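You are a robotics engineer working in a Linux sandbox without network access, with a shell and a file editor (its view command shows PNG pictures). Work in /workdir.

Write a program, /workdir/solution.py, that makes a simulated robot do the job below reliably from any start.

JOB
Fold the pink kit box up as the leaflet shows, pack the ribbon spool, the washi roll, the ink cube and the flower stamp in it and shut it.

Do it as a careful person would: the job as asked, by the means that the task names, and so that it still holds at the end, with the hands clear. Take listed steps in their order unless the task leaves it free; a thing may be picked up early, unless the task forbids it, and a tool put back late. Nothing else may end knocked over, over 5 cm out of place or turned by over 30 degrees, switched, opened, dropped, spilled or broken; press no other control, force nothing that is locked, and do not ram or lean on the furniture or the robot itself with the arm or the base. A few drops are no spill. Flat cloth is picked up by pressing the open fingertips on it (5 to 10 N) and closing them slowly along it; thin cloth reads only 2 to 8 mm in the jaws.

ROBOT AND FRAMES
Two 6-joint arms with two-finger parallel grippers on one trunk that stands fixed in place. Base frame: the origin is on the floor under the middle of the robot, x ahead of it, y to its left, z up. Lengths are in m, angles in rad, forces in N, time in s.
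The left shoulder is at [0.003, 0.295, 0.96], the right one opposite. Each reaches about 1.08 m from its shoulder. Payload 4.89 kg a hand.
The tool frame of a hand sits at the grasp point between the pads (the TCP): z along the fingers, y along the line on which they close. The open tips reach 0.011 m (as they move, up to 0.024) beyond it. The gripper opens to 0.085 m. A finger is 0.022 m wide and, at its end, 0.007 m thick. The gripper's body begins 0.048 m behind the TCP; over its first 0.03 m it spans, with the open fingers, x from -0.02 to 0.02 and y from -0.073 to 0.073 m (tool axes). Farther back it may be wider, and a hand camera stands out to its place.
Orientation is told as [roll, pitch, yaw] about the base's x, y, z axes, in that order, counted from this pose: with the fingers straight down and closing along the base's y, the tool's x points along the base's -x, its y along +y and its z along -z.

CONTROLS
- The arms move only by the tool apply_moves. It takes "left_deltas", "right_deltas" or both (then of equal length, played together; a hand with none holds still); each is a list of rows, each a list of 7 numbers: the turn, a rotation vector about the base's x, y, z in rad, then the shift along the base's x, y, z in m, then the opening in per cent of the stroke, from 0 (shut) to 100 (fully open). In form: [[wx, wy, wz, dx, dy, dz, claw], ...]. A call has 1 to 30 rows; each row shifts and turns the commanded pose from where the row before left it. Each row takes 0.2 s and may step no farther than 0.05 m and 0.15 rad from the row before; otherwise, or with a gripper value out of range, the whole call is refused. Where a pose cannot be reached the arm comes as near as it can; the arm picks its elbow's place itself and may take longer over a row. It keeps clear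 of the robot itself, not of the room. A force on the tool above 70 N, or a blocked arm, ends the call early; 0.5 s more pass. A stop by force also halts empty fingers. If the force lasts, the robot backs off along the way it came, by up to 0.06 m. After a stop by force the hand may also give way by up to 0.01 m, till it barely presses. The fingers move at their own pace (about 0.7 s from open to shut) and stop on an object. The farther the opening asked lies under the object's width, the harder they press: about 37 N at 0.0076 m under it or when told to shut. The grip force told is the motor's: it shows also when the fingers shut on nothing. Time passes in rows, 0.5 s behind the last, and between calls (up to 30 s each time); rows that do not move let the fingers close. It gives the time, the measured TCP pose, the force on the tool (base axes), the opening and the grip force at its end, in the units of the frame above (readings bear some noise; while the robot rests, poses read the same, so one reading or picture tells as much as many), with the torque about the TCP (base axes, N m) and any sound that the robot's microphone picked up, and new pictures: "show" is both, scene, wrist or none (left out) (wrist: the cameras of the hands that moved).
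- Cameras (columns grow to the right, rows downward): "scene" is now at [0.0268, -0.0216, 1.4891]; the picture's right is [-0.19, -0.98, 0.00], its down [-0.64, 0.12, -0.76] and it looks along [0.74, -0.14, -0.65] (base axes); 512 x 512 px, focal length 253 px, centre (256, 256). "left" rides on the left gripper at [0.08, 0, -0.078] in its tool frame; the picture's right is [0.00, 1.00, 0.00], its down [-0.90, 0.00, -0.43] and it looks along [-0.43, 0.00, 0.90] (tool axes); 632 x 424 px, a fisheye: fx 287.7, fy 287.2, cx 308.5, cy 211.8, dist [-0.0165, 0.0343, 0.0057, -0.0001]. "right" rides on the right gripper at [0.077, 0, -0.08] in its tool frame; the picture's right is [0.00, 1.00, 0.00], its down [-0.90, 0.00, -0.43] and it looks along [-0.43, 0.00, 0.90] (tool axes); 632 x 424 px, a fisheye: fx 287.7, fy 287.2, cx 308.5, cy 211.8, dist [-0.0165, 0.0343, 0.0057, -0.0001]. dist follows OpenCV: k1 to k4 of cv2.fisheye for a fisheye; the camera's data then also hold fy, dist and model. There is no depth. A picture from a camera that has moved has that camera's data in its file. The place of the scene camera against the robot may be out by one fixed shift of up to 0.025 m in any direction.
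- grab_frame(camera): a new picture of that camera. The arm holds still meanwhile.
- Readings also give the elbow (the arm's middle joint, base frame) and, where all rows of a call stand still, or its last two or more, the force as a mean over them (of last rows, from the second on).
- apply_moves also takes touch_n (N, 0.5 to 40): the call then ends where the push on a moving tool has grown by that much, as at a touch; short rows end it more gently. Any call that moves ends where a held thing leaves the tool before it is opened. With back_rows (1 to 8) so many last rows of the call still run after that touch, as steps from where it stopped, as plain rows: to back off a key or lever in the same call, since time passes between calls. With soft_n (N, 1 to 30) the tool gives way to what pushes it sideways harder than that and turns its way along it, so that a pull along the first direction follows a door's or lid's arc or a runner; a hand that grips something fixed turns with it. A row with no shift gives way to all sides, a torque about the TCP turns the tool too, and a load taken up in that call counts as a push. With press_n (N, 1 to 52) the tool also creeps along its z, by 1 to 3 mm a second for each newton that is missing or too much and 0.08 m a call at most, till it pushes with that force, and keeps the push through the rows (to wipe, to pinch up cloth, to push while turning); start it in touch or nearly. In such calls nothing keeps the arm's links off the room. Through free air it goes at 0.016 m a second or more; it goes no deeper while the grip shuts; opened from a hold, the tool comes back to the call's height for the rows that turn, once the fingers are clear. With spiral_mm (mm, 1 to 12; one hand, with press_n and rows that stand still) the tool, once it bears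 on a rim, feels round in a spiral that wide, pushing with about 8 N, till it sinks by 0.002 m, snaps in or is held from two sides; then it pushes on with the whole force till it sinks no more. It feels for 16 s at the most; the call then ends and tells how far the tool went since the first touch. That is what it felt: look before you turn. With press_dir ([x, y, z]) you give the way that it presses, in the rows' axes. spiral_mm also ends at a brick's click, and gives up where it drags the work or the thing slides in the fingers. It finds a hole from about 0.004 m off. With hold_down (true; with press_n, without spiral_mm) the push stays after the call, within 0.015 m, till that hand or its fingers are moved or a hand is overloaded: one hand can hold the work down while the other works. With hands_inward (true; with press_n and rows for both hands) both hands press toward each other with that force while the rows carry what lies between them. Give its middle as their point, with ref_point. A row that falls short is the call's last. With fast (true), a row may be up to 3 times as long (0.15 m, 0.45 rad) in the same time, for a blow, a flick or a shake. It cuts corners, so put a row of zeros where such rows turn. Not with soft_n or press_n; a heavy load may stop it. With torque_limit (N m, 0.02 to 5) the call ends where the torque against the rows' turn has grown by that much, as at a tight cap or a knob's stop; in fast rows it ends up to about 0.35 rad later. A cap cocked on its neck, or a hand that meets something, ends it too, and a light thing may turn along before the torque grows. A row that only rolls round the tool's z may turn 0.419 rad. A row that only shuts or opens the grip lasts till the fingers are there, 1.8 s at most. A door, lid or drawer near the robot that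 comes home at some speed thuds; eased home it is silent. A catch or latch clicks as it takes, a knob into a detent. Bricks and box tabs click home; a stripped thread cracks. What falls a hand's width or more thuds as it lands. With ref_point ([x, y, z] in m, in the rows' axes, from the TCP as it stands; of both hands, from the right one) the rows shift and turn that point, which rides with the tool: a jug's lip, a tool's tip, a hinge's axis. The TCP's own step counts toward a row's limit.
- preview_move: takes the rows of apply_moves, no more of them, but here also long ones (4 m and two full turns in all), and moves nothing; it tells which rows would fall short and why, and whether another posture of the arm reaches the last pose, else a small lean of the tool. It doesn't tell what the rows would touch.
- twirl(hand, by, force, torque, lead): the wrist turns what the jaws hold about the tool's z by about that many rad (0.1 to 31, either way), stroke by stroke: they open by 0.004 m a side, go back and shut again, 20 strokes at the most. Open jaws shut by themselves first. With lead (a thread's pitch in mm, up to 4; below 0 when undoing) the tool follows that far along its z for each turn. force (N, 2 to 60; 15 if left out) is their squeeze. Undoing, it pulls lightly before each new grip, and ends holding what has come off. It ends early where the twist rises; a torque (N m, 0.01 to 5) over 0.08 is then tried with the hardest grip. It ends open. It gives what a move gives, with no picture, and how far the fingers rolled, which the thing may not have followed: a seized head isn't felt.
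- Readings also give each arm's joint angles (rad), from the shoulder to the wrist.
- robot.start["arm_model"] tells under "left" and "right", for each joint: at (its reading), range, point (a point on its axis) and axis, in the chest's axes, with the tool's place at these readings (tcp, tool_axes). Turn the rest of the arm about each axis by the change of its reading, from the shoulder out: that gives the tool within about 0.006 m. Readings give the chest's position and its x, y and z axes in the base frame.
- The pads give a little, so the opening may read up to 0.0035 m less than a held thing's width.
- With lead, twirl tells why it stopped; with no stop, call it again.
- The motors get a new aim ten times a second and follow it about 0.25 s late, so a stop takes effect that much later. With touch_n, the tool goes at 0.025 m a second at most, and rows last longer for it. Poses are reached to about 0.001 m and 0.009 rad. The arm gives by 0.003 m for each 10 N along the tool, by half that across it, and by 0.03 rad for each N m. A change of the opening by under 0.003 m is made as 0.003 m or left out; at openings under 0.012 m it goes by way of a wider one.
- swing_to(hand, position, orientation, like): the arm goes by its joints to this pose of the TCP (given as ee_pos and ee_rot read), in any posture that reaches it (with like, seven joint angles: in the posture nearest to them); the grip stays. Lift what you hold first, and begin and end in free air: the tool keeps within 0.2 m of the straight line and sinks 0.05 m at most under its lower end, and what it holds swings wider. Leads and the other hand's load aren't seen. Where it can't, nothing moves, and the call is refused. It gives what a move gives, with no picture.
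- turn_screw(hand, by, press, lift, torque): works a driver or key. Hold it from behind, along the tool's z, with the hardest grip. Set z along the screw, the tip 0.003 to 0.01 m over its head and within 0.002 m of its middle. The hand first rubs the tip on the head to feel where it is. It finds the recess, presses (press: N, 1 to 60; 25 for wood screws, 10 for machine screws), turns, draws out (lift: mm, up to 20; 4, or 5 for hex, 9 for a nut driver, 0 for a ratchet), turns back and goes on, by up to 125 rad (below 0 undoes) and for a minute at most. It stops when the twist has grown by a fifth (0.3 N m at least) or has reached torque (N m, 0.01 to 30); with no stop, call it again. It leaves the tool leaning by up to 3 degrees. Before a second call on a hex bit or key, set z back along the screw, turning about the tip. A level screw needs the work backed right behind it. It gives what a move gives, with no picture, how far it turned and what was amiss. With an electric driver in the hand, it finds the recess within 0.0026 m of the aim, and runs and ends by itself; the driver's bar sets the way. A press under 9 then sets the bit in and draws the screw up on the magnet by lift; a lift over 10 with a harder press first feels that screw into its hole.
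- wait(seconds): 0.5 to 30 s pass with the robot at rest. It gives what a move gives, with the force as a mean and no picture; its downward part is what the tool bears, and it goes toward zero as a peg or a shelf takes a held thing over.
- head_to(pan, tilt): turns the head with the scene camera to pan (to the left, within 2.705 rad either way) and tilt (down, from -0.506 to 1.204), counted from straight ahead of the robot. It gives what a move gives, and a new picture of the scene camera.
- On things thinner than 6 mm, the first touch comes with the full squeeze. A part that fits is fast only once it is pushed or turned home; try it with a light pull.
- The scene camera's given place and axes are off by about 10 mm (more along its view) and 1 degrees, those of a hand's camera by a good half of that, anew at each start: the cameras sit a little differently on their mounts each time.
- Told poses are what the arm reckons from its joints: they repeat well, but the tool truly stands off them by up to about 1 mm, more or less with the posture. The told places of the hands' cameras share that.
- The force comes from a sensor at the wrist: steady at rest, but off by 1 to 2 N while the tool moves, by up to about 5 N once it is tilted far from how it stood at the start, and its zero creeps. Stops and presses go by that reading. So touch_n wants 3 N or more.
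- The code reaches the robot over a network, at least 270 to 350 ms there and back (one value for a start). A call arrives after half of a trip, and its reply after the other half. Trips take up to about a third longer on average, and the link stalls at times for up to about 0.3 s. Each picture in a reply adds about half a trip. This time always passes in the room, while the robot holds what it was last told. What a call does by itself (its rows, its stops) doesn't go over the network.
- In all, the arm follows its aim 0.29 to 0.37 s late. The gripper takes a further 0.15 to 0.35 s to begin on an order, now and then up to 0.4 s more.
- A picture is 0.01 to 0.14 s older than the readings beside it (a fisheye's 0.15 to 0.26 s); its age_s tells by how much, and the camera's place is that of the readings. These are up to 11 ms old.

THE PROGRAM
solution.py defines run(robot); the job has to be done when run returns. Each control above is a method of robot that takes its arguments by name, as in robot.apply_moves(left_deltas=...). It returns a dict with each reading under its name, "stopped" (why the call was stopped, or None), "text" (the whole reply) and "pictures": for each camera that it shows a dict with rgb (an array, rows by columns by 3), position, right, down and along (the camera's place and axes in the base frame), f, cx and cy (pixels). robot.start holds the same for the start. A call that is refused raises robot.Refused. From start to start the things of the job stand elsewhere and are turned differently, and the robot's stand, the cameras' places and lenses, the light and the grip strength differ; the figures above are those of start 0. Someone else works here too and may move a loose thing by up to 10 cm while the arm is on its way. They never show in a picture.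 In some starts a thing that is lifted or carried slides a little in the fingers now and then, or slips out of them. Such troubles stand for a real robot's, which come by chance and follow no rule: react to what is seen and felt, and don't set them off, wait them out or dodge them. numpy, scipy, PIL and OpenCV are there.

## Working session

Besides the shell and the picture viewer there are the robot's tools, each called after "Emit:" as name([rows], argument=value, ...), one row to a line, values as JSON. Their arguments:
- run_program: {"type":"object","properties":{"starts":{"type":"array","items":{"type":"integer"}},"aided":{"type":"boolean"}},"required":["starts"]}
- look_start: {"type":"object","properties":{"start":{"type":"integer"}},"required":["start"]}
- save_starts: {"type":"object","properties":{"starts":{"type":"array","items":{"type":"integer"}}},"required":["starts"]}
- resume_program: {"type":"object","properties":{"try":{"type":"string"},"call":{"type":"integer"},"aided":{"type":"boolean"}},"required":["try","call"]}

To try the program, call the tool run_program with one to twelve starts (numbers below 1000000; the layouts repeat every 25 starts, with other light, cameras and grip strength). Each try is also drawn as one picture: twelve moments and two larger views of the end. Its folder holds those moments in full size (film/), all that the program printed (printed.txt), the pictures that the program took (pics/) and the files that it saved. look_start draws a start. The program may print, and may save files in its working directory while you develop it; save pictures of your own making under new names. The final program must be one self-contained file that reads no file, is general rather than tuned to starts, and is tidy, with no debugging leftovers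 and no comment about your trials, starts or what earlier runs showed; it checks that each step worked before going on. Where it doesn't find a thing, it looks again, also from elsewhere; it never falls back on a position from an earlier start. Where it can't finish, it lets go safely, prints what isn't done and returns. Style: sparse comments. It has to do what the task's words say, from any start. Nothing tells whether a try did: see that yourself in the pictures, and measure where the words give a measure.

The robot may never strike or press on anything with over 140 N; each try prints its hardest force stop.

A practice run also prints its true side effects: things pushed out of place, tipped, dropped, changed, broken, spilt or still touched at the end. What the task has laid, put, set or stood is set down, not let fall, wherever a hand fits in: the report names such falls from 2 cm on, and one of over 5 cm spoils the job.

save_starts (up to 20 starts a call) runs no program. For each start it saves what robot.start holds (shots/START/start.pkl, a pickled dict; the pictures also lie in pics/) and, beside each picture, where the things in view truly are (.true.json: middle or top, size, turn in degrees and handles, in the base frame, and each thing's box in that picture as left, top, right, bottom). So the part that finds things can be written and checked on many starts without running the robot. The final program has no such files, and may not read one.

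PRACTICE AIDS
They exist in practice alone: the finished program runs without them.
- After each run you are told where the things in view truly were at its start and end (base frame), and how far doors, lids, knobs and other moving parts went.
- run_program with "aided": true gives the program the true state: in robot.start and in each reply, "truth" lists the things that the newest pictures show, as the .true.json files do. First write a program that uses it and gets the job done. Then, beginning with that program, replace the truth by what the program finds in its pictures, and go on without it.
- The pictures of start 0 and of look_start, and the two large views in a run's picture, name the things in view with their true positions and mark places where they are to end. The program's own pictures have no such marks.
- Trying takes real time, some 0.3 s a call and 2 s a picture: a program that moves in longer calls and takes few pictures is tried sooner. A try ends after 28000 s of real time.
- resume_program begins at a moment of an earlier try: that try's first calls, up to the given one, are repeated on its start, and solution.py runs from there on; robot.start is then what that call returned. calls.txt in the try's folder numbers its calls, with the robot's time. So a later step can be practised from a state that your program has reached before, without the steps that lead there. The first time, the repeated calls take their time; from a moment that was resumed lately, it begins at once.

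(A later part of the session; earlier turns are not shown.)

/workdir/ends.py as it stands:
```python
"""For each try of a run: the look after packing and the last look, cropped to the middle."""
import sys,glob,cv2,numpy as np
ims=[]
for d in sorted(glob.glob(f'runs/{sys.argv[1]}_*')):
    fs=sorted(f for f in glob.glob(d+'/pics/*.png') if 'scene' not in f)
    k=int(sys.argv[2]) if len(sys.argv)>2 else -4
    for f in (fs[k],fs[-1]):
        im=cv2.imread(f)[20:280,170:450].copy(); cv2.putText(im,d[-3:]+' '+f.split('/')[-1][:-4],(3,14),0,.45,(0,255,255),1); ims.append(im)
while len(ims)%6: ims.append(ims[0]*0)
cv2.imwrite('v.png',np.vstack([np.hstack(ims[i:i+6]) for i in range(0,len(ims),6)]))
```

```bash
cd /workdir && cat src/35_steps.py
```

```text
# ---------------------------------------------------------------- the folds (poses in the box's frame)

# `path` samples the working hand's way; `footing` has to lie on the table.
Work = collections.namedtuple("Work", "cost path footing data")
Hold = collections.namedtuple("Hold", "room key path footing")
MIDDLE = (0, 0, 0)
FENCE = "fence"
# Once its back crease is made, the open box rests either on its lid or on its base.
ON_LID, UPRIGHT = {"base": 44, "back": 0}, {"base": 0, "back": 42}


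def ring(degrees):
    return np.cos(rad(degrees)), np.sin(rad(degrees))


def finger_yaw(direction, finger):
    """The tool yaw that puts this finger (-1, 1) on the side of the given direction."""
    return np.arctan2(-finger * direction[0], finger * direction[1])


def tip_pose(point, yaw, lean=(0, 0), width=0.0, finger=0):
    """Tool pose with the tip of one finger (-1, 1), or the middle between both, at a point (mm)."""
    axes = attitude(yaw, lean)
    return (np.asarray(point, float) - axes @ [0, finger * width / 2, tip_depth(width)]) * MM, axes, width


def hinged(pose, name, folds):
    """The pose as it is carried along with a panel when the creases are folded."""
    rotation, shift = panel_frames(folds)[name]
    return rotation @ pose[0] + shift * MM, rotation @ pose[1], pose[2]


def on_panel(name, folds, point):
    rotation, shift = panel_frames(folds)[name]
    return rotation @ point + shift


def edge_pose(crease, out, finger, reach, height):
    """One finger outside a panel, the tip of its pad `reach` out from the crease and `height` up."""
    return tip_pose(crease + out * reach + Z * height, finger_yaw(out, finger), 0.09 * out[:2], 60.0, finger)


def lift_edge(job, hand, at, length, force, angle, curl=0.0):
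    """Presses a pad against the edge of a flat panel and takes the panel up by friction."""
    arms, start = job.arms, at(length + 6, 0)
    job.travel(hand, job.box.put(at(length + 6, 5)))
    touched = job.go(hand, [at(length + 6, -4)], pace=0.7, touch_n=3)
    level = (arms.measured(hand)[0] - job.box.put(start)[0])[2] / MM - 0.6
    REP(job, hand, 'touch %.1f' % level)
    if not touched:
        raise Setback("the finger did not find the table")
    out = unit(job.box.way(at(1, 0)[0] - at(0, 0)[0]))
    free, reach, push = arms.force(hand) @ out, length, 0.0
    for _ in range(5):
        reach -= min(5.0, (force - push) / 2.2)
        job.go(hand, [at(reach, level)], pace=3)
        push = arms.force(hand) @ out - free
        REP(job, hand, 'in')
        if push > force - 1.5:
            break
    radius, arc = length - force / 2.2, []
    for a in np.degrees(np.r_[np.arange(1.7, 30, 1.7), np.arange(32, rad(angle) * radius, 3.5)] / radius):
        (c, s), chord = ring(a), radius - curl * a / angle
        arc.append(at(reach - radius + chord * c, level + (chord + 1) * s))
    job.go(hand, arc, pace=9)
    REP(job, hand, 'arc')


class Step:
    """A piece of the job: ways to work it, spots to hold the card at meanwhile, and the folds that it leaves.

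    `sweeps` are folds passed on the way; `mishaps` are those in which a failed attempt may end, the unfolded first.
    """
    spots, sweeps, mishaps, result, scenery = [], [], [], {}, []
    focus, attempts, follows = MIDDLE, 5, None

    def card(self):
        return np.unique(np.vstack([Box(MIDDLE, 0, folds).balls() for folds in self.scenery]).round(4), axis=0)

    def holds(self):
        """Ways to stand the shut fingers on the spots, the roomiest first."""
        card, holds, twists = self.card(), [], rad([0, 180, 40, -40, 140, -140])
        for spot in [(*spot, CARD) for spot in self.spots]:
            near = card[np.linalg.norm(card[:, :3] / MM - spot, axis=1) > 25]
            for key in itertools.product(rad(range(0, 360, 30)), (0.3, 0.42, 0.55, 0.8), twists):
                bearing, size, twist = key
                lean = heading(bearing)
                middle = spot + 11 * abs(np.cos(twist)) * (Z * np.sin(size) - lean * np.cos(size))
                pose = tip_pose(middle + 2 * Z, bearing + twist, size * lean[:2])
                balls = tool_balls(*pose)
                far = balls[np.linalg.norm(balls[:, :3] - pose[0], axis=1) > 0.06]
                room = min((far[:, 2] - far[:, 3]).min() - 0.015, gap(balls, near) - 0.002)
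                if room > 0:
                    holds.append(Hold(room, (spot, key), [pose, shifted(pose, 0.05 * Z)], spot))
        return sorted(holds, key=lambda hold: -hold.room)

    def works_from(self, folds):
        return self.works

    def is_done(self, job, view):
        return self.result.items() <= job.box.folds.items()

    def is_undone(self, job):
        return any(mishap.items() <= job.box.folds.items() for mishap in self.mishaps[:1])


class Crease(Step):
    """Folds a flat panel right over, so that it springs back to `rest`."""

    def __init__(self, label, name, length, stations, spots, peak, rest):
        self.label, self.name, self.length, self.spots, self.peak = label, name, length, spots, peak
        self.result, self.mishaps = {name: rest}, [{name: a} for a in (0, 25, 50)]
        self.sweeps = [{name: a} for a in (130, 170)]
        _, (x, y), out, _ = PANELS[name]
        self.works, self.focus = [], (0, np.mean(spots, axis=0)[1], 0)
        for finger, (rank, station) in itertools.product((-1, 1), enumerate(stations)):
            point = np.array([x, y, 0.0]) + np.abs(np.cross(out, Z)) * station
            at = functools.partial(edge_pose, point, out, finger)
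            path = [at(length + 6, 0), at(length + 6, 70), at(0, 45), at(-0.6 * length, 4), at(-0.6 * length, 70)]
            self.works.append(Work(0.001 * rank, path, point + out * (length + 10), at))

    def perform(self, job, hand, at):
        radius = 0.6 * self.length
        lift_edge(job, hand, at, self.length, 12, 65)
        job.go(hand, [at(radius * c + HALF * s, HALF + radius * s - HALF * c)
                      for c, s in map(ring, np.linspace(90, self.peak, 5))], pace=8)
        REP(job, hand, 'over')
        job.arms.call("wait", seconds=6.5)
        back = [at((radius + 3) * c + 4 * s, 4 + (radius + 3) * s)
                for c, s in map(ring, np.linspace(self.peak - 10, 80, 4))]
        job.go(hand, back + [at(22, 36), at(22, 62)], pace=15)


class Ear(Step):
    """Takes an ear between the jaws as in a fork and turns it round its crease."""
    spots, peak = [(0, 100), (0, 150), (0, 200), (0, -100), (0, -140)], 152

    def __init__(self, kind, side):
        self.label, self.side, self.end = f"turn a {kind} in", side, -1 if kind == "front ear" else 1
        self.result, self.mishaps = {(kind, side): 86}, [{(kind, side): a} for a in (0, 45)]
        self.sweeps = [{(kind, side): a} for a in (45, 135)]
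        self.works = []
        for yaw in rad([90, 270]):
            swing = [self.fork(yaw, a) for a in np.linspace(0, self.peak, 8)]
            self.works.append(Work(0.0, [self.ready(yaw, 24), self.ready(yaw, 65)] + swing, MIDDLE, yaw))

    def fork(self, yaw, angle, width=6.0, height=24.0, outward=0.0):
        c, s = ring(angle)
        point = (self.side * (81.6 + outward - 38 * s), self.end * (63.4 + 38 * c), height)
        return tip_pose(point, yaw + self.side * self.end * rad(angle), width=width)

    def ready(self, yaw, height):
        return self.fork(yaw, 0, 44.0, height, 6.0)

    def perform(self, job, hand, yaw):
        at = functools.partial(self.fork, yaw)
        job.travel(hand, job.box.put(self.ready(yaw, 65)))
        job.go(hand, [self.ready(yaw, 24)] + [at(0)] * 5, pace=25)
        job.go(hand, [at(a) for a in np.linspace(7, self.peak, 23)])
        REP(job, hand, 'peak')
        job.arms.call("wait", seconds=5)
        job.go(hand, [at(a) for a in np.linspace(self.peak, 90, 10)] + [at(88, 22.0)] * 3 + [at(88, 22.0, 75)], pace=25)


class LiftFront(Step):
    """Takes the front wall off the table by its edge, so that a finger fits behind it."""
    label, spots, length = "lift the front wall", [(0, 45), (0, 25), (0, 10), (0, 0)], 102.4
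    result, mishaps = {"front": 30, "top": 23, "inner": 1}, [{"front": 0, "top": 0, "inner": 0}]
    sweeps = [{"front": 60, "top": 45}]

    def __init__(self):
        self.works = []
        for finger in (-1, 1):
            at = functools.partial(edge_pose, -66.6 * Y, -Y, finger)
            self.works.append(Work(0.0, [at(self.length + 6, 0), at(50, 80), at(-8, 84), at(95, 95)], (0, -179, 0), at))

    def perform(self, job, hand, at):
        lift_edge(job, hand, at, self.length, 9.5, 60, curl=9)
        job.go(hand, [at(25, 86), at(-8, 84)], pace=10)
        job.go(hand, [at(40, 80), at(95, 62), at(95, 95)], pace=20)


class RollFront(Step):
    """Sweeps the front wall up, rolls its upper half over the ears and presses the tabs home."""
    label, spots = "roll the front wall over and lock its tabs", LiftFront.spots
    result = {"front": 90, "top": 90, "inner": 90,
              ("side", -1): 89, ("side", 1): 89, ("front ear", -1): 90, ("front ear", 1): 90}
    mishaps = [dict(zip(("front", "top", "inner"), folds)) for folds in
               ((0, 0, 0), (30, 23, 1), (52, 30, 3), (52, 56, 7), (52, 56, 30), (52, 56, 55), (32, 56, 40))]
    sweeps = [{"top": a, "inner": a} for a in (20, 45, 65)]

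    def __init__(self):
        marks = (-180, 15, 0), (-150, 50, 0), (-78, 78, 0), (-41, 58, 46.0), (-41, 14)
        self.works = [Work(0.0, [self.astride(finger, *mark) for mark in marks], MIDDLE, finger) for finger in (-1, 1)]
        self.scoops = [work._replace(path=self.scoop(work.data) + work.path[3:]) for work in self.works]
        self.clicks = 0

    def works_from(self, folds):
        return self.scoops if folds.get("inner", 0) > 20 else self.works

    @staticmethod
    def astride(finger, y, z, width=32.0):
        """The inner finger's pad at y and z."""
        return tip_pose((0, y, z), finger_yaw(Y, finger), width=width, finger=finger)

    @staticmethod
    def scoop(finger):
        """The way of the outer finger behind a wall that is half rolled already, the inner one passing over it."""
        marks = [(-125, 26, 80, 0.55), (-100, 34, 75, 0.55), (-72, 40, 68, 0.55),
                 (-72, 40, 48, 0.45), (-73, 38, 36, 0.2)]
        yaw = finger_yaw(Y, finger)
        return [tip_pose((0, y, z), yaw, (0, -slant), width, -finger) for y, z, width, slant in marks]

    def sweep(self, job, hand, at):
        job.travel(hand, job.box.put(at(-180, 15, 0)))
        # A single fingertip curls when its back is pushed, so the jaws stay shut till the panel lies level.
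        job.go(hand, [at(y, z, 0) for y, z in ((-150, 50), (-125, 68), (-100, 76), (-78, 78))], pace=10)
        job.go(hand, [at(y, z, 0) for y, z in ((-62, 75), (-50, 68), (-41, 58))], pace=5)
        for width in (10.0, 20.0, 32.0, 46.0):
            job.go(hand, [at(-41, 58, width)] * 3)
        REP(job, hand, 'open', True)
        if job.go(hand, [at(-41, 36, 46.0)], pace=5, touch_n=15):
            REP(job, hand, 'jam', True)
            raise Setback("the fingers do not get astride the front wall")
        REP(job, hand, 'astride', True)
        job.go(hand, [at(-41, 36, 39.0)] * 3)

    def perform(self, job, hand, finger):
        at = functools.partial(self.astride, finger)

        def middle(z, width=0.0):
            return at(-63.3 + width / 2, z, width)

        if self.works_from(job.box.folds) is self.scoops:
            first, *way = self.scoop(finger)
            job.travel(hand, job.box.put(first))
            job.go(hand, [pose for pose in way for _ in range(3)], pace=6)
            REP(job, hand, 'scoop', True)
        else:
            self.sweep(job, hand, at)
        job.go(hand, [at(-41, 36)] * 3 + [at(-41, 25)], pace=5)
        for y in (-38, -35, -32):
            if not job.go(hand, [at(y, 10, y + 70), at(y, 4.5, y + 70)], pace=5, touch_n=12):
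                break
            REP(job, hand, 'jam', True)
            # A fingertip that has curled on the slope straightens when it is lifted.
            job.go(hand, [at(y, 38, y + 70)] + [at(y + 3, 38, y + 73)] * 3, pace=10)
            REP(job, hand, 'lifted', True)
        else:
            raise Setback("the inner wall does not go down")
        REP(job, hand, 'down', True)
        job.arms.clicks = 0
        # The inner wall rides up on its tabs, so the jaws rise with it as they shut.
        for z, width in ((4.5, 26.0), (5.5, 20.0), (6.5, 15.0)):
            job.go(hand, [at(-68.5 + width, z, width)] * 3)
        for z in (7.5, 9, 10.5, 12):
            job.go(hand, [middle(z)] * 3)
            REP(job, hand, 'pinch', True)
            if job.arms.opening(hand) < 11:
                break
        job.go(hand, [middle(z, 24.0)] * 4 + [middle(60, 24.0)] + [middle(60)] * 4 + [middle(53)], pace=15)
        job.go(hand, [middle(35)], pace=3)
        REP(job, hand, 'pressed')
        job.go(hand, [middle(75)], pace=10)
        self.clicks = job.arms.clicks

    def is_done(self, job, view):
        return self.clicks > 0 and super().is_done(job, view)


class Rock(Step):
    """Pinches a side wall and swings the tray about the back crease, through the given tilts."""
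    focus = (0, 100, 0)

    def __init__(self, label, tilts, result, mishaps):
        self.label, self.tilts, self.result, self.mishaps = label, tilts, result, mishaps
        self.works = []
        for grip in itertools.product((-1, 1), rad([90, 270]), (-0.85, -0.7, -0.55, -0.35)):
            if abs(grip[2] + rad(max(tilts))) < 1.05:
                path = [self.pinch(grip, tilts[0], 26.0, 50)] + [self.pinch(grip, a, 26.0) for a in self.swing(15)]
                self.works.append(Work(0.0, path + [self.pinch(grip, tilts[-1], 26.0, 50)], (0, 66.6, 0), grip))

    def swing(self, pitch):
        return np.concatenate([np.linspace(a, b, abs(b - a) // pitch + 2) for a, b in itertools.pairwise(self.tilts)])

    @staticmethod
    def pinch(grip, tilt, width=0.0, away=0.0):
        side, yaw, slant = grip
        pose = tip_pose((82 * side, 12, 26), yaw, (0, slant))
        return hinged(backed(pose, away * MM, width), "base", {"base": tilt})

    def perform(self, job, hand, grip):
        at, first, last = functools.partial(self.pinch, grip), self.tilts[0], self.tilts[-1]
        job.clear_for(hand)
        job.travel(hand, job.box.put(at(first, 26.0, 50)))
        job.confirm(hand, 6.0)
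        job.go(hand, [at(first, 26.0)] + [at(first)] * 6, pace=20)
        REP(job, hand, 'pinched', True)
        for a, b in itertools.pairwise(self.tilts):
            if not job.arms.holds(hand):
                raise Setback("the side wall is not in the fingers")
            job.go(hand, [at(tilt) for tilt in np.linspace(a, b, abs(b - a) // 4 + 3)[1:]], carrying=True)
            REP(job, hand, 'tilt %.0f' % b, True)
            if b != last:
                job.arms.call("wait", seconds=9)
        job.go(hand, [at(last, 26.0)] * 4 + [at(last, 26.0, 55)], pace=20)
        REP(job, hand, 'let go', True)


class Shut(Step):
    """Sweeps the lid over from behind, tucks the flap in with the other hand and presses the lid home."""
    label = "tuck the flap in and shut the lid"
    result = {"back": 88, "lid": 92, "flap": 88, ("back ear", -1): 90, ("back ear", 1): 90}
    mishaps = ([{"back": 44, "lid": 0, "flap": 74}] + [{"back": 51, "lid": a, "flap": 74} for a in (13, 28, 42, 55)]
               + [{"back": 86, "lid": a, "flap": 85} for a in (70, 80)])
    sweeps = [{"back": 89, "lid": a} for a in (0, 30, 50)]
    sweep = ((37, 0, 108), (48, 3, 108), (58, 12, 108), (68, 18, 104), (78, 24, 98),
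             (85, 30, 92), (89, 38, 82), (89, 47, 73), (90, 55), (90, 62))
    fence_corner = np.array([0, -68.5, 38])

    def __init__(self):
        marks = self.sweep + ((90, 90),)
        self.works = [Work(0.0, [self.astride(finger, *mark) for mark in marks], MIDDLE, finger) for finger in (-1, 1)]

    def holds(self):
        """Ways to stand the open fingers against the outside of the front wall."""
        front = Y * np.cos(0.6) + Z * np.sin(0.6)
        poses = [tip_pose(self.fence_corner - 11 * front, yaw, (0, -0.6), 85.0) for yaw in rad([90, 270])]
        return [Hold(0.02, (FENCE, i), [pose, backed(pose, 0.03), self.tuck(pose, 62, 60)], MIDDLE)
                for i, pose in enumerate(poses)]

    def tuck(self, fence, lid, flap, down=26.0):
        corner = on_panel("flap", {"back": 89.5, "lid": lid, "flap": flap}, [0, 237.6 + down, 0])
        return shifted(fence, (corner - self.fence_corner) * MM)

    @staticmethod
    def astride(finger, back, lid, reach=None):
        """One open finger on the lid; without `reach` the other one stands against the back wall."""
        c, s = ring(back + lid - 90)
        slant = min(rad(180 - back - lid) + np.arcsin((16.6 * s - 1.9 * c + HALF) / 85), rad(46))
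        if reach is None:
            return tip_pose((0, 68.5, 33), finger_yaw(-Y, finger), (0, slant), 85.0, -finger)
        thickness = max(0.0, 7 * np.cos(slant + rad(back + lid - 90)))
        point = on_panel("lid", {"back": back, "lid": lid}, [0, 114.7 + reach, -thickness])
        return tip_pose(point, finger_yaw(-Y, finger), (0, slant), 85.0, finger)

    def perform(self, job, hand, finger):
        arms, other, fence = job.arms, job.holder, job.hold.path[0]
        at, tuck = functools.partial(self.astride, finger), functools.partial(self.tuck, fence)
        way = [at(*a) for a in self.sweep]
        job.travel(hand, job.box.put(shifted(way[0], 0.02 * Y)))
        job.go(hand, way, pace=10)
        REP(job, hand, 'swept', True)
        free = arms.force(hand)

        def check():
            REP(job, hand, 'shutting')
            if np.linalg.norm(arms.force(hand) - free) > 10:
                job.release()
                job.go(hand, way[:3:-1], pace=12)
                raise Setback("the lid met the rim of the box")

        job.go(other, [shifted(fence, (8 * Z - 32 * Y) * MM), shifted(tuck(62, 63), -0.016 * Y)], pace=12)
        job.go(other, [tuck(62, a) for a in np.linspace(63, 104, 5)], pace=6)
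        REP(job, other, 'tucked', True)
        for lid, flap, down in ((66, 104, 26), (70, 103, 23), (75, 101, 14)):
            arms.move_both({hand: job.box.put(at(90, lid)), other: job.box.put(tuck(lid, flap, down))})
            check()
        job.go(hand, [at(90, 77.5)])
        check()
        job.release()
        job.go(hand, [at(90, 84)], pace=3)
        check()
        job.go(hand, [at(90, 90), at(90, 94)], pace=3)
        REP(job, hand, 'shut', True)
        arms.call("wait", seconds=5)
        job.go(hand, [shifted(at(90, 90), (z * Z + 4 * Y) * MM) for z in (8, 25, 60)], pace=10)
```

```bash
cd /workdir && python3 ends.py 043 && ls -la v.png
```

```text
-rw-r--r-- 1 agent agent 2633887 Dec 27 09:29 v.png
```

View /workdir/v.png

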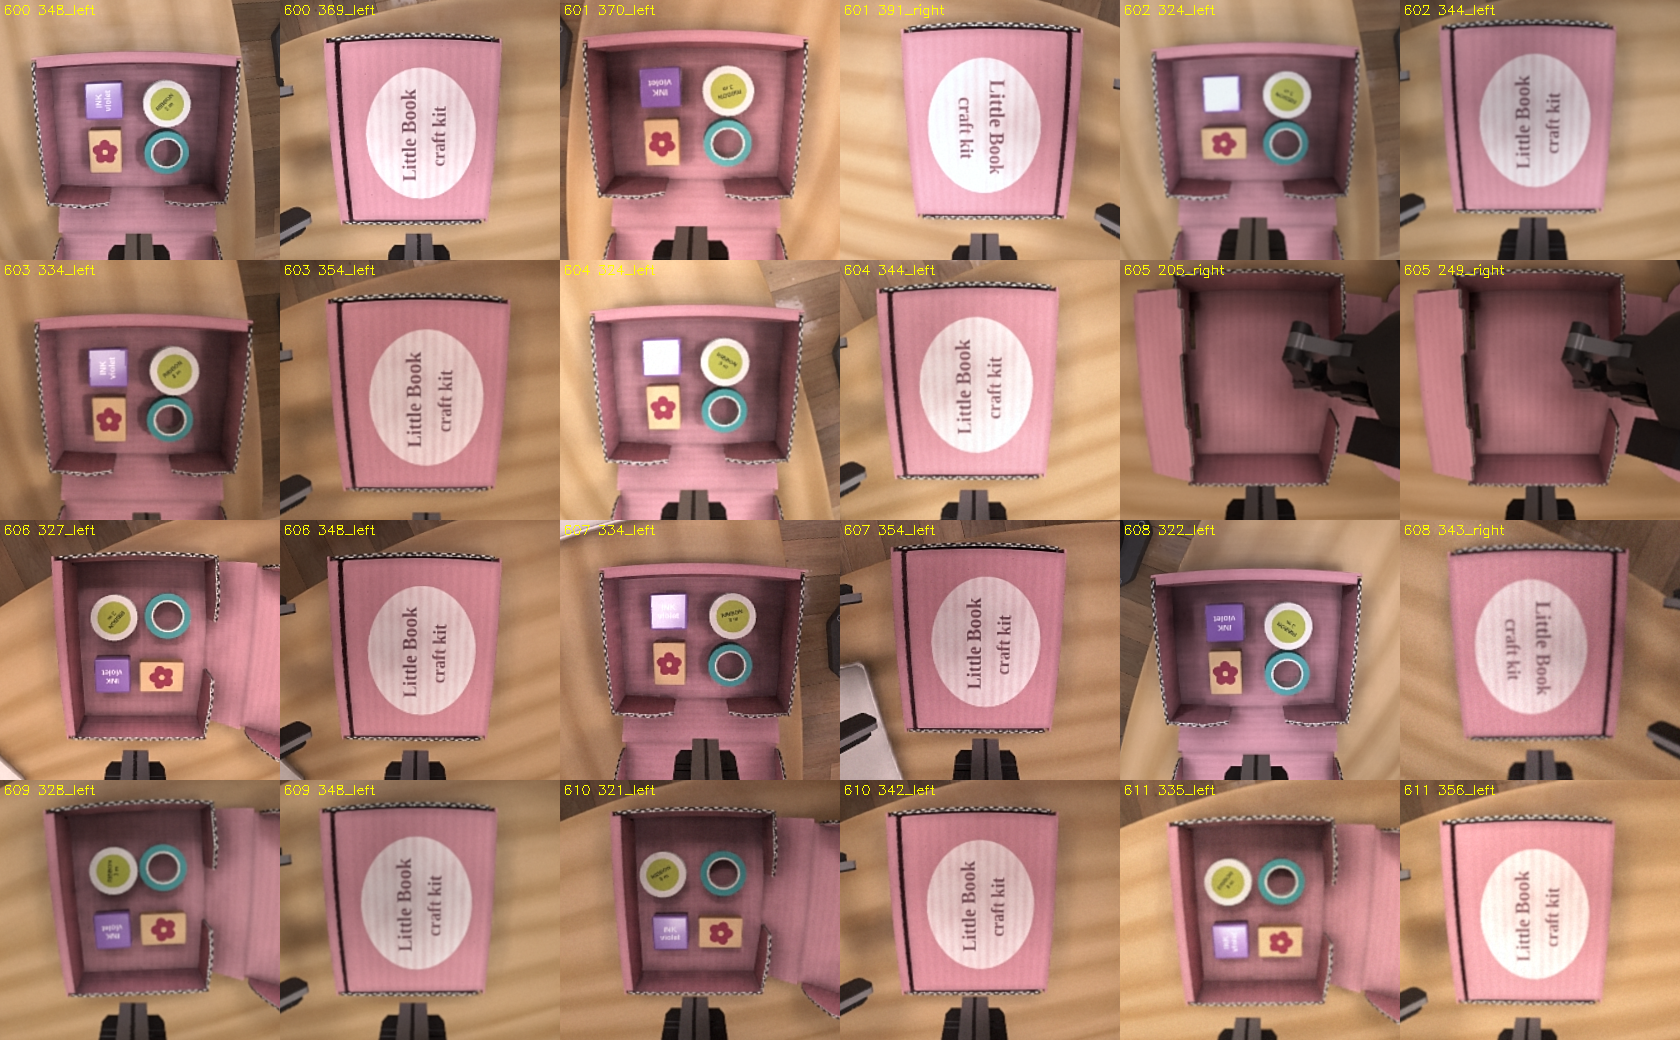

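```bash
cd /workdir && cat src/40_job.py && cat ex/j4.py && cat ends.py
```

```text
# ---------------------------------------------------------------- the job

LEVEL = 0.74  # first guess of the table's height
CAMERA, SIGHT = np.array([0.08, 0.0, -0.08]), unit([-0.2, 0.0, 0.98])
Plan = collections.namedtuple("Plan", "room hand work hold")


class Job:
    def __init__(self, robot):
        self.arms = Arms(robot)
        self.mounts = {name: np.zeros(6) for name in MOUNT_PLAY}
        self.tints = dict.fromkeys(MOUNT_PLAY, 1.0)
        self.stages = job_stages()
        self.box = self.table = self.holder = self.hold = None
        self.items, self.wary, self.outcomes = [], True, [{}]
        self.tries, self.barred = collections.Counter(), set()

    # -- getting about

    def clearance(self):
        card = np.unique(np.vstack([self.box.folded(folds).balls() for folds in self.outcomes]).round(4), axis=0)

        def room(balls):
            if self.table is None:
                return gap(balls, card)
            return min(gap(balls, card), self.table.room(balls))

        return room

    def cross(self, hand, goal, margin):
        """Takes a hand through free air to the goal; tells whether there was a way."""
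        way = self.arms.route(hand, goal, self.clearance(), self.box.place[2], margin)
        if way:
            stopped = self.arms.move(hand, way)
            self.arms.aim[hand] = self.arms.measured(hand)[:2] + (goal[2],)
            if stopped:
                raise Setback(stopped)
        return bool(way)

    def parking(self, hand):
        """A pose well to the side of the box."""
        for angle in rad(range(15, 50, 5)):
            way = turn(Z, angle * np.sign(shoulder(hand)[1])) @ -towards_arm(hand, self.box.place)
            point = (shoulder(hand) + 0.46 * way) * [1, 1, 0] + self.box.place * Z
            if np.linalg.norm(point - self.box.place) > 0.3:
                break
        _, axes, width = self.arms.aim[hand]
        poses = [(point + 0.23 * Z, attitude(yaw_and_lean(axes)[0] + a), width) for a in (0, 0.6, -0.6)]
        return max(poses, key=lambda pose: min(ease(hand, pose), 0.02))

    def parked(self, hand):
        return body_balls(hand, *self.parking(hand))

    def park(self, hand):
        goal = self.parking(hand)
        return np.linalg.norm(goal[0] - self.arms.aim[hand][0]) < 0.03 or self.cross(hand, goal, 0.0)

    def clear_for(self, hand):
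        """Parks the other hand, if need be after this one."""
        if not (self.park(OTHER[hand]) or self.park(hand) and self.park(OTHER[hand])):
            raise Blocked(f"the {OTHER[hand]} hand cannot get out of the way")

    def travel(self, hand, goal):
        """Like cross, but parks the hands that stand in the way."""
        if self.cross(hand, goal, 0.0 if self.holder else 0.025):
            return
        for idle in (OTHER[hand], hand, OTHER[hand]):
            if idle != self.holder and self.park(idle) and self.cross(hand, goal, 0.0):
                return
        raise Blocked(f"no free way for the {hand} hand")

    def go(self, hand, poses, **options):
        """Runs a hand through poses of the box's frame; tells whether it ended at a touch."""
        stopped = self.arms.move(hand, [self.box.put(pose) for pose in poses], **options)
        if stopped and "touch_n" not in options:
            raise Setback(stopped)
        return bool(stopped)

    def back_off(self):
        """Sets down and lets go whatever the hands have, and draws them back from the table."""
        arms = self.arms
        for hand in sorted(HANDS, key=lambda hand: hand == self.holder):
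            if len(arms.load[hand]) and arms.holds(hand):
                arms.move(hand, [shifted(arms.aim[hand], (self.box.place - arms.aim[hand][0]) * Z)], pace=5, touch_n=3)
            arms.load[hand] = NOTHING
            pose = shifted(arms.aim[hand], 0.0, min(arms.aim[hand][2] + 12, 85.0))
            if hand == self.holder:
                self.release()
            elif self.box and pose[0][2] < self.box.place[2] + 0.13:
                raised = shifted(pose, 0.05 * Z)
                exits = [backed(pose, 0.06), raised, shifted(raised, 0.02 * towards_arm(hand, pose[0]))]
                arms.move(hand, [pose] * 3 + [max(exits, key=lambda exit: min(ease(hand, exit), 0.0))], pace=15)

    # -- looking

    def picture(self, camera):
        picture = self.arms.call("grab_frame", camera=camera)["pictures"][camera]
        return View(camera, picture, self.mounts, self.tints[camera])

    def vantage(self, hand, target, distance, yaw=None, lean=0.0):
        """The cost and pose of a view of the target from above, as near to this yaw and lean as can be."""
        yaw = yaw_and_lean(self.arms.aim[hand][1])[0] if yaw is None else yaw
        clearance, other = self.clearance(), OTHER[hand]
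        other = self.arms.balls(other) if self.holder else self.parked(other)
        choices = itertools.product(rad(range(-180, 180, 20)), np.arange(0, 0.8, 0.15), (0.0, -0.8, 0.8))
        choices = sorted((0.3 * abs(a) + abs(b - lean) + 0.2 * abs(c), a, b, c) for a, b, c in choices)
        for cost, spin, size, aside in choices:
            axes = attitude(yaw + spin, size * (turn(Z, aside) @ towards_arm(hand, target))[:2])
            pose = target - axes @ (CAMERA + distance * SIGHT), axes, 0.0
            if ease(hand, pose) > 0.01:
                balls = body_balls(hand, *pose)
                if clearance(balls) > 0.015 and gap(balls, other) > 0.02:
                    return cost, pose
        return np.inf, None

    def look(self, target, hand=None, distance=0.28, yaw=None, lean=0.0):
        """A picture of the target from a free hand, the given one unless the other has a much better view."""
        views = [(*self.vantage(free, target, distance, yaw, lean), free) for free in HANDS if free != self.holder]
        cost, pose, hand = min(views, key=lambda view: view[0] - 0.7 * (view[2] == hand))
        if pose is None and self.holder:
            self.release()
            return self.look(target, hand, distance, yaw, lean)
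        if pose is None:
            raise Blocked("no hand can bring its camera there")
        self.travel(hand, pose)
        return self.picture(hand)

    def find_blank(self):
        for pan in (None, 0.0, 0.6, -0.6):
            if pan is not None:
                for hand in HANDS:
                    self.park(hand)
                self.arms.call("head_to", pan=pan, tilt=0.75)
            view = self.picture("scene")
            ahead = 0.8 * unit(view.axes[:, 2] * [1, 1, 0]) + LEVEL * Z
            score, self.box = search_box(view, Box(ahead, 0), rad(range(0, 360, 6)), 0.55, 0.008)
            if score > 0.05:
                return
        raise Setback("the pink blank is not in sight")

    def feel_level(self, hand):
        spot = self.box.place + 0.05 * towards_arm(hand, self.box.place)
        pose = tip_pose(spot / MM + CARD * Z, yaw_and_lean(self.arms.aim[hand][1])[0])
        self.travel(hand, shifted(pose, 0.02 * Z))
        self.arms.move(hand, [shifted(pose, 0.008 * Z)], pace=3, touch_n=3) or self.arms.move(
            hand, [shifted(pose, -0.015 * Z)], pace=0.8, touch_n=3)
        self.box.place[2] += (self.arms.measured(hand)[0] - pose[0])[2]
        self.arms.move(hand, [shifted(pose, 0.05 * Z)])

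    def survey(self):
        """Finds the blank, calibrates the cameras on it, maps the table and finds the goods."""
        self.find_blank()
        hands = sorted(HANDS, key=lambda hand: -np.linalg.norm(self.box.place - shoulder(hand)))
        middle, views = self.box.world(50 * Y), []
        aside = 0.11 * np.cross(Z, unit(middle * [1, 1, 0]))
        for hand in hands:
            self.park(OTHER[hand])
            ahead = -towards_arm(hand, middle)
            bearing = math.atan2(ahead[1], ahead[0])
            for spin, step, lean in ((-90, 1, 0.0), (0, -1, 0.45), (90, -1, 0.0), (170, 1, 0.3)):
                _, pose = self.vantage(hand, middle + step * aside, 0.32, bearing + rad(spin), lean)
                if pose:
                    self.travel(hand, pose)
                    views.append(self.picture(hand))
        if {view.name for view in views} != set(HANDS):
            raise Failed("the blank lies out of reach")
        _, box = search_box(views[0], self.box, self.box.yaw + rad(np.arange(-9, 10, 1.5)), 0.06, 0.004)
        self.box, _ = fit_box(views, box, (14, 8, 4), level=0.02, calibrate=True)
        SEEN(self, 'survey0', self.box, [round(discord(view, self.box), 2) for view in views])
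        if max(discord(view, self.box) for view in views) > 0.25:
            raise Setback("the pictures of the blank do not agree")
        self.feel_level(hands[1])
        self.park(hands[1])
        views.append(self.picture("scene"))
        for name in self.tints:
            self.tints[name] *= np.median([card_tint(view, self.box) for view in views if view.name == name])
        views = [View(view.name, view.picture, self.mounts, self.tints[view.name]) for view in views]
        self.box, _ = fit_box(views, self.box, (8, 4, 3), calibrate=True)
        self.table = Table(views, self.box)
        SEEN(self, 'survey', self.box, round(self.table.front, 3), round(self.table.back, 3), round(self.table.end, 3), np.round(list(self.tints.values()), 2))
        self.items = []
        for good in GOODS:
            near = self.box.place + (TRAY_FLOOR + good.height * MM) * Z
            sightings = [spot_good(view, good, near, 0.6, self.table.spans) for view in views]
            self.items.append(Item(good, max(sightings, key=lambda sighting: sighting[0])[1]))

    def locate(self, view, leeway):
        """Reads the box's place and the last step's outcome from a picture, if that is clear enough."""
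        box, choices = self.box, self.outcomes + ([UPRIGHT] if self.box.folds.get("base") else [])
        for search in (False, True):
            if search:
                yaws = self.box.yaw + rad(range(-60, 61, 3))
                found = [search_box(view, self.box.folded(choice), yaws, 0.15) for choice in choices]
                box = max(found, key=lambda match: match[0])[1]
            for _ in range(2):
                likely = likeliest_folds(view, self.box.moved(box.place, box.yaw), choices)
                believed = self.box.folded(likely[0])
                box, doubt = fit_box([view], believed.moved(box.place, box.yaw))
            SEEN(self, 'locate %s' % view.name, box, 'doubt %.1f discord %.2f' % (doubt, discord(view, box)), FIT['faults'])
            if doubt < 2.2 * leeway and discord(view, box) < 0.15 * leeway:
                if leeway < 1.5 and len(likely) > 1 and likely[:2] == choices[:2]:
                    break
                self.box, self.outcomes = believed.moved(box.place, box.yaw), [{}]
                return True
        return False

    def inspect(self, focus, hand=None):
        """Looks at the box, from elsewhere again if need be; gives the picture."""
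        yaws = None, self.box.yaw, self.box.yaw + np.pi / 2, None
        for distance, yaw, leeway in zip((0.28, 0.33, 0.33, 0.4), yaws, (1.0, 1.1, 1.3, 1.7)):
            with contextlib.suppress(Blocked):
                view = self.look(self.box.world(focus), hand, distance, yaw)
                if self.locate(view, leeway):
                    return view
                self.release()
                self.park(OTHER[view.name])
            self.release()
            hand = None
        raise Failed("the box cannot be made out in the pictures")

    def confirm(self, hand, play=4.0):
        """Makes sure by a picture from close by that the box has stayed where it was."""
        if self.wary:
            view = self.picture(hand)
            box, doubt = fit_box([view], self.box, shift=0.005)
            SEEN(self, 'confirm %s' % hand, box, 'doubt %.1f apart %.1f discord %.2f' % (doubt, box.apart(self.box), discord(view, box)))
            if box.apart(self.box) > play + doubt or discord(view, box) > 0.35:
                raise Moved("the box has been moved")

    def sight(self, view, item, span):
        """Updates the item's place from a picture, if it shows the item within `span` of it."""
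        for _ in range(2):
            score, top = spot_good(view, item.good, item.top, span, self.table.spans)
            if score < item.good.least:
                LOG('   not seen', item.good.name, round(score, 2))
                return False
            inside = np.all(abs(self.box.local(top)[:2]) < [82, 67])
            floor = CARD * MM if inside else TRAY_FLOOR * (self.table.distance(top[None])[0] < 0)
            item.top, span = np.r_[top[:2], self.box.place[2] + floor + item.good.height * MM], 0.02
        if not item.good.round:
            item.top, item.yaw = square_up(view, item.good, item.top)
        ITEM(self, item, score)
        item.seen = True
        return True

    def find(self, item):
        """Looks for an item where it was last seen, from two sides, then all along the table."""
        middle = self.box.place + (self.table.back / 2 - self.table.depth(self.box.place)) * self.table.inward
        places = [item.top] * 2 + [middle + self.table.along * step for step in (0, -0.2, -0.4, 0.2, 0.4)]
        for place, lean in zip(places, itertools.cycle((0.0, 0.45))):
            item.top = np.r_[place[:2], item.top[2]]
            if self.table.spans(item.top[None])[0]:
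                view = self.look(item.top, distance=0.26, lean=lean)
                if self.sight(view, item, 0.25):
                    if np.linalg.norm((item.top - place)[:2]) > 0.06:
                        view = self.look(item.top, view.name, 0.26)
                    for other in self.items:
                        if np.linalg.norm(other.top - item.top) < 0.15:
                            self.sight(view, other, 0.06)
                    return
        raise Failed(f"the {item.good.name} is not to be found")

    def bare_spots(self):
        """Free spots of the table round the box, the nearest first."""
        spots = np.array([self.box.place + radius * heading(bearing)
                          for radius in (0.17, 0.21, 0.25, 0.3) for bearing in rad(range(0, 360, 20))])
        card = self.box.world(self.box.points() * [1, 1, 0])
        bare = (self.table.distance(spots) > 0.05) & (self.table.depth(spots) > 0.06)
        return spots[bare & (cdist(spots, card).min(1) > 0.07)]

    # -- planning

    def ways(self, step, box, margin):
        """The step's works that a hand reaches with the box at this place."""
        for work, hand in itertools.product(step.works_from(box.folds), HANDS):
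            if (hand, work.data) not in self.barred and self.table.depth(box.world(work.footing)) > 0.008 + margin:
                path = [box.put(pose) for pose in work.path]
                room = path_ease(hand, path, margin)
                if room > 0:
                    yield room, hand, work, path

    def choose(self, step, box, margin=0.003, quick=False):
        """The best pairing of a work with a hold for the other hand; any that will do if `quick`."""
        @functools.cache
        def stand(hand, index):
            hold = step.holds[index]
            path = [box.put(pose) for pose in hold.path]
            room = path_ease(hand, path, margin) if self.table.depth(box.world(hold.footing)) > 0.015 + margin else -1.0
            balls = body_balls(hand, *path[0]) if room > 0 else None
            return min(room, hold.room, self.table.room(balls) - margin) if room > 0 else room, balls

        best = Plan(-1.0, None, None, None)
        ways = sorted(self.ways(step, box, margin), key=lambda way: way[2].cost - way[0])
        for room, hand, work, path in ways[:6] if quick else ways:
            swept = np.vstack([body_balls(hand, *pose) for pose in path])
            room = min(room, self.table.room(swept) - margin)
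            if room > 0 and not step.holds and gap(swept, self.parked(OTHER[hand])) > 0.012 + margin:
                return Plan(room, hand, work, None)
            for index, hold in enumerate(step.holds if room > 0 else []):
                kept = self.holder == OTHER[hand] and hold.key == self.hold.key
                cost = work.cost + (0.0 if kept else 0.005)
                if min(room, hold.room) - cost > best.room and (OTHER[hand], hold.key[0]) not in self.barred:
                    own, balls = stand(OTHER[hand], index)
                    if own > 0 and min(room, own) - cost > best.room:
                        least = min(room, own, gap(balls, swept) - 0.006)
                        if least > 0 and least - cost > best.room:
                            best = Plan(least - cost, hand, work, hold)
                            if quick:
                                return best
        return best if best.hand else None

    def foresee(self, possible):
        """How many of the coming steps pass the test, before a stage is held up."""
        count = 0
        for stage in self.stages:
            passed = sum(bool(possible(step)) for step in stage)
            count += passed
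            if passed < len(stage):
                break
        return count

    def haul_grips(self):
        for side, yaw, slant in itertools.product((-1, 1), rad([90, 270]), (0.0, -0.3, 0.3, -0.55, 0.55, -0.85)):
            fold = self.box.folds.get(("side", side), 0)
            if fold > 60:
                pose = tip_pose((81.6 * side, -20 * slant, 24), yaw, (0, slant))
                pose = hinged(pose, ("side", side), {**self.box.folds, ("side", side): fold - 90 - 2 * (fold < 85)})
                rest = self.box.folded({("side", side): 0}).moved(MIDDLE, 0)
                if gap(tool_balls(*pose[:2], 26), rest.balls()) > 0.003:
                    yield pose

    def way_out(self, footprint):
        """The places through which the box is first drawn straight away from whatever may lie on it."""
        def room(box):
            return self.table.distance(box.world(footprint)).min() if self.table.depth(box.place) > 0.05 else -1.0

        ways = [[self.box.moved(self.box.place + far * out, self.box.yaw) for far in np.linspace(0, 0.045, 7)]
                for out in map(heading, rad(range(0, 360, 10)))]
        way = max(ways, key=lambda way: room(way[-1]))
        return way if room(self.box) < 0.015 and room(way[-1]) > 0.03 else [self.box]

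    def haul_way(self, way_out, goal, grips, footprint):
        """A hand, its grip on a standing side and the places through which it can slide the box to the goal."""
        *before, start = way_out
        table, spin = self.table, wrap(goal.yaw - start.yaw)
        shares = np.linspace(0, 1, int(np.linalg.norm(goal.place - start.place) / 0.012 + abs(spin) / 0.06) + 8)
        need = min(0.025 if before else 0.012, table.distance(start.world(footprint)).min() - 0.003)
        for bow, sway, lead in itertools.product((0.0, 0.04, 0.08), (0.0, 0.06, -0.06), (0.0, 0.3, -0.3)):
            places = []
            for share in shares:
                swell = np.sin(np.pi * share)
                place = start.place + (share + lead * swell) * (goal.place - start.place)
                place += swell * (sway * table.along - bow * table.inward)
                places.append(Box(place, start.yaw + (share - lead * swell) * spin))
            if any(table.depth(at.place) < 0.05 or table.distance(at.world(footprint)).min() < need for at in places):
                continue
            places, options = before + places, []
            for hand, grip in itertools.product(HANDS, grips):
                room = path_ease(hand, [box.put(grip) for box in places], 0.003)
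                options.append((room - 0.005 * np.linalg.norm(yaw_and_lean(grip[1])[1]), hand, grip))
            for room, hand, grip in sorted(options, key=lambda option: -option[0]):
                if room > -0.5 and min(table.room(body_balls(hand, *box.put(grip))) for box in places) > 0.005:
                    return hand, grip, places

    def better_place(self):
        """The haul to a place where as many of the coming steps as possible can be done."""
        table, footprint, grips = self.table, self.box.points()[::2] * [1, 1, 0], list(self.haul_grips())
        edge = self.box.place - table.depth(self.box.place) * table.inward
        square = math.atan2(table.inward[1], table.inward[0])
        goals, way_out = [], self.way_out(footprint)
        corner, away = footprint[table.distance(self.box.world(footprint)).argmin()], way_out[-1].place - self.box.place
        depths, spins = (0.095, 0.115, 0.135, 0.155, 0.18, 0.21), rad([0, -12, 12, -25, 25, -40, 40])
        for depth, step, spin, half in itertools.product(depths, np.arange(-0.3, 0.31, 0.03), spins, (0, np.pi)):
            goal = self.box.moved(edge + depth * table.inward + step * table.along, square + spin + half)
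            if goal.apart(self.box) > 10 and table.distance(goal.world(footprint)).min() > 0.015:
                hope = self.foresee(lambda step: next(self.ways(step, goal, 0.01), None))
                cost = max(np.linalg.norm(goal.place - shoulder(hand)) for hand in HANDS)
                cost += 0.1 * (abs(spin) + abs(step)) + 0.04 * abs(wrap(goal.yaw - self.box.yaw))
                cost -= 5 * away @ unit(goal.world(corner) - self.box.world(corner))
                goals.append((hope, cost, goal))
        best, most, trials = None, 0, 0
        for hope, _, goal in sorted(goals, key=lambda entry: (-entry[0], entry[1])):
            if hope <= most or trials > 80:
                break
            way = self.haul_way(way_out, goal, grips, footprint)
            trials += bool(way)
            count = way and self.foresee(lambda step: self.choose(step, goal, 0.008, quick=True))
            if way and count > most:
                best, most = way, count
        LOG('haul', len(way_out), round(table.distance(self.box.world(footprint)).min(), 3), round(table.distance(way_out[-1].world(footprint)).min(), 3), len(goals), 'goals', trials, 'trials', most, 'of', sum(map(len, self.stages)), best and (best[0], best[2][-1].place.round(3), round(np.degrees(wrap(best[2][-1].yaw))), round(np.degrees(best[2][-1].yaw - self.box.yaw))))
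        return best

    # -- working

    def reposition(self):
        """Slides the box by a standing side to where the hands can get at it."""
        self.release()
        self.barred.clear()
        way = self.better_place()
        if way is None:
            raise Failed("the hands cannot get at the box")
        hand, grip, places = way
        self.clear_for(hand)
        self.travel(hand, self.box.put(backed(grip, 0.05, 26.0)))
        self.confirm(hand, 7.0)
        self.go(hand, [shifted(grip, 0.0, 26.0)] + [grip] * 6, pace=20)
        REP(self, hand, 'pinched', True)
        slide = [box.put(shifted(grip, 0.003 * Z)) for box in places]
        self.arms.move(hand, slide + [places[-1].put(grip)], pace=15, carrying=True)
        REP(self, hand, 'hauled', True)
        pose = shifted(self.arms.aim[hand], 0.0, 26.0)
        reached = places[np.argmin([np.linalg.norm(at[0] - pose[0]) + 0.1 * angle_between(at, pose) for at in slide])]
        self.box = self.box.moved(reached.place, reached.yaw)
        self.arms.move(hand, [pose] * 4 + [backed(pose, 0.055)], pace=20)
        self.inspect(40 * Y, hand)

    def press_way(self, hand):
        """Down and a little towards the arm, whose give would otherwise drive the tips outward."""
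        return unit(0.2 * towards_arm(hand, self.arms.aim[hand][0]) - Z)

    def take_hold(self, hand, hold):
        if self.holder == hand and hold.key == self.hold.key:
            return
        self.release()
        pose, hover = hold.path[:2]
        self.travel(hand, self.box.put(hover))
        self.confirm(hand)
        if hold.key[0] == FENCE:
            self.go(hand, [pose], pace=10)
        else:
            self.go(hand, [shifted(pose, 0.004 * Z)], pace=25)
            self.arms.move(hand, [self.arms.aim[hand]] * 8,
                           press_n=28, hold_down=True, press_dir=self.press_way(hand).tolist())
        self.holder, self.hold = hand, hold
        REP(self, hand, 'hold')
        if hold.key[0] != FENCE and self.arms.force(hand)[2] < 15:
            raise Setback("the card is not held down")
        self.confirm(hand)

    def release(self):
        hand, self.holder = self.holder, None
        if hand and self.hold.key[0] == FENCE:
            self.arms.move(hand, [backed(self.arms.aim[hand], 0.04)], pace=10)
        elif hand:
            self.arms.move(hand, [shifted(self.arms.aim[hand], -0.028 * self.press_way(hand))], pace=14)
            self.arms.aim[hand] = self.arms.measured(hand)[:2] + (0.0,)

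    def attempt(self, step, plan):
        """Works one step and looks at what came of it."""
        LOG('== t%.0f' % self.arms.state['time'], step.label, plan.hand, round(plan.room, 4), plan.hold and (plan.hold.key[0], np.round(plan.hold.key[1], 2)))
        before, begun, alarmed = self.box, False, False
        try:
            if plan.hold:
                self.take_hold(OTHER[plan.hand], plan.hold)
            else:
                self.release()
            begun = True
            step.perform(self, plan.hand, plan.work.data)
        except Setback as setback:
            LOG('SETBACK', setback)
            alarmed = isinstance(setback, Moved)
            if isinstance(setback, Blocked):
                self.barred.add((plan.hand, plan.work.data) if begun else (OTHER[plan.hand], plan.hold.key[0]))
                self.tries[step] -= 1
            self.back_off()
        self.outcomes = [step.result] + step.mishaps if begun else [{}]
        view = self.inspect(step.focus, plan.hand)
        self.wary = not alarmed or self.box.apart(before) > 2.5
        return begun and step.is_done(self, view)

    def work(self):
        while self.stages:
            CHECKPOINT(self)
            earlier = self.stages[0][0].follows
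            if earlier.is_undone(self):
                self.stages.insert(0, [earlier])
            plans = ((step, self.choose(step, self.box)) for step in self.stages[0])
            step, plan = next((pair for pair in plans if pair[1]), (None, None))
            self.tries[step] += 1
            if self.tries[step] > (step.attempts if step else 8):
                raise Failed("it went wrong time and again")
            try:
                if step is None:
                    self.reposition()
                elif self.attempt(step, plan):
                    self.barred.clear()
                    self.stages[0].remove(step)
                    self.stages = [stage for stage in self.stages if stage]
            except Setback as reason:
                LOG('SETBACK outer', reason)
                self.back_off()
                self.wary = False
                self.inspect(40 * Y)


def run(robot):
    job = Job(robot)
    try:
        for remaining in (2, 1, 0):
            try:
                job.survey()
                break
            except Setback as reason:
                LOG('SETBACK survey', reason)
                if not remaining:
                    raise
                job.back_off()
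        job.work()
    except (Failed, Setback, robot.Refused) as reason:
        LOG(traceback.format_exc())
        print(f"Stopped: {reason}. Not done: " + "; ".join(step.label for stage in job.stages for step in stage) + ".")
    with contextlib.suppress(Setback, robot.Refused):
        job.back_off()
        for hand in HANDS:
            job.park(hand)
    END(job)

RESUME[605]=('043',131)
class Done(BaseException): pass
_att=Job.attempt; N=[0]
def attempt(job, step, plan):
    if not N[0]:
        for h in HANDS:
            LOG(h, (job.arms.aim[h][0]-job.arms.measured(h)[0])/MM); job.arms.aim[h]=job.arms.measured(h)[:2]+(0.0,)
    r=_att(job, step, plan); LOG('done', r); N[0]+=1
    raise Done
    return r
Job.attempt=attempt
_r2=run
def run(robot):
    try: _r2(robot)
    except Done: pass
"""For each try of a run: the look after packing and the last look, cropped to the middle."""
import sys,glob,cv2,numpy as np
ims=[]
for d in sorted(glob.glob(f'runs/{sys.argv[1]}_*')):
    fs=sorted(f for f in glob.glob(d+'/pics/*.png') if 'scene' not in f)
    k=int(sys.argv[2]) if len(sys.argv)>2 else -4
    for f in (fs[k],fs[-1]):
        im=cv2.imread(f)[20:280,170:450].copy(); cv2.putText(im,d[-3:]+' '+f.split('/')[-1][:-4],(3,14),0,.45,(0,255,255),1); ims.append(im)
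while len(ims)%6: ims.append(ims[0]*0)
cv2.imwrite('v.png',np.vstack([np.hstack(ims[i:i+6]) for i in range(0,len(ims),6)]))
```

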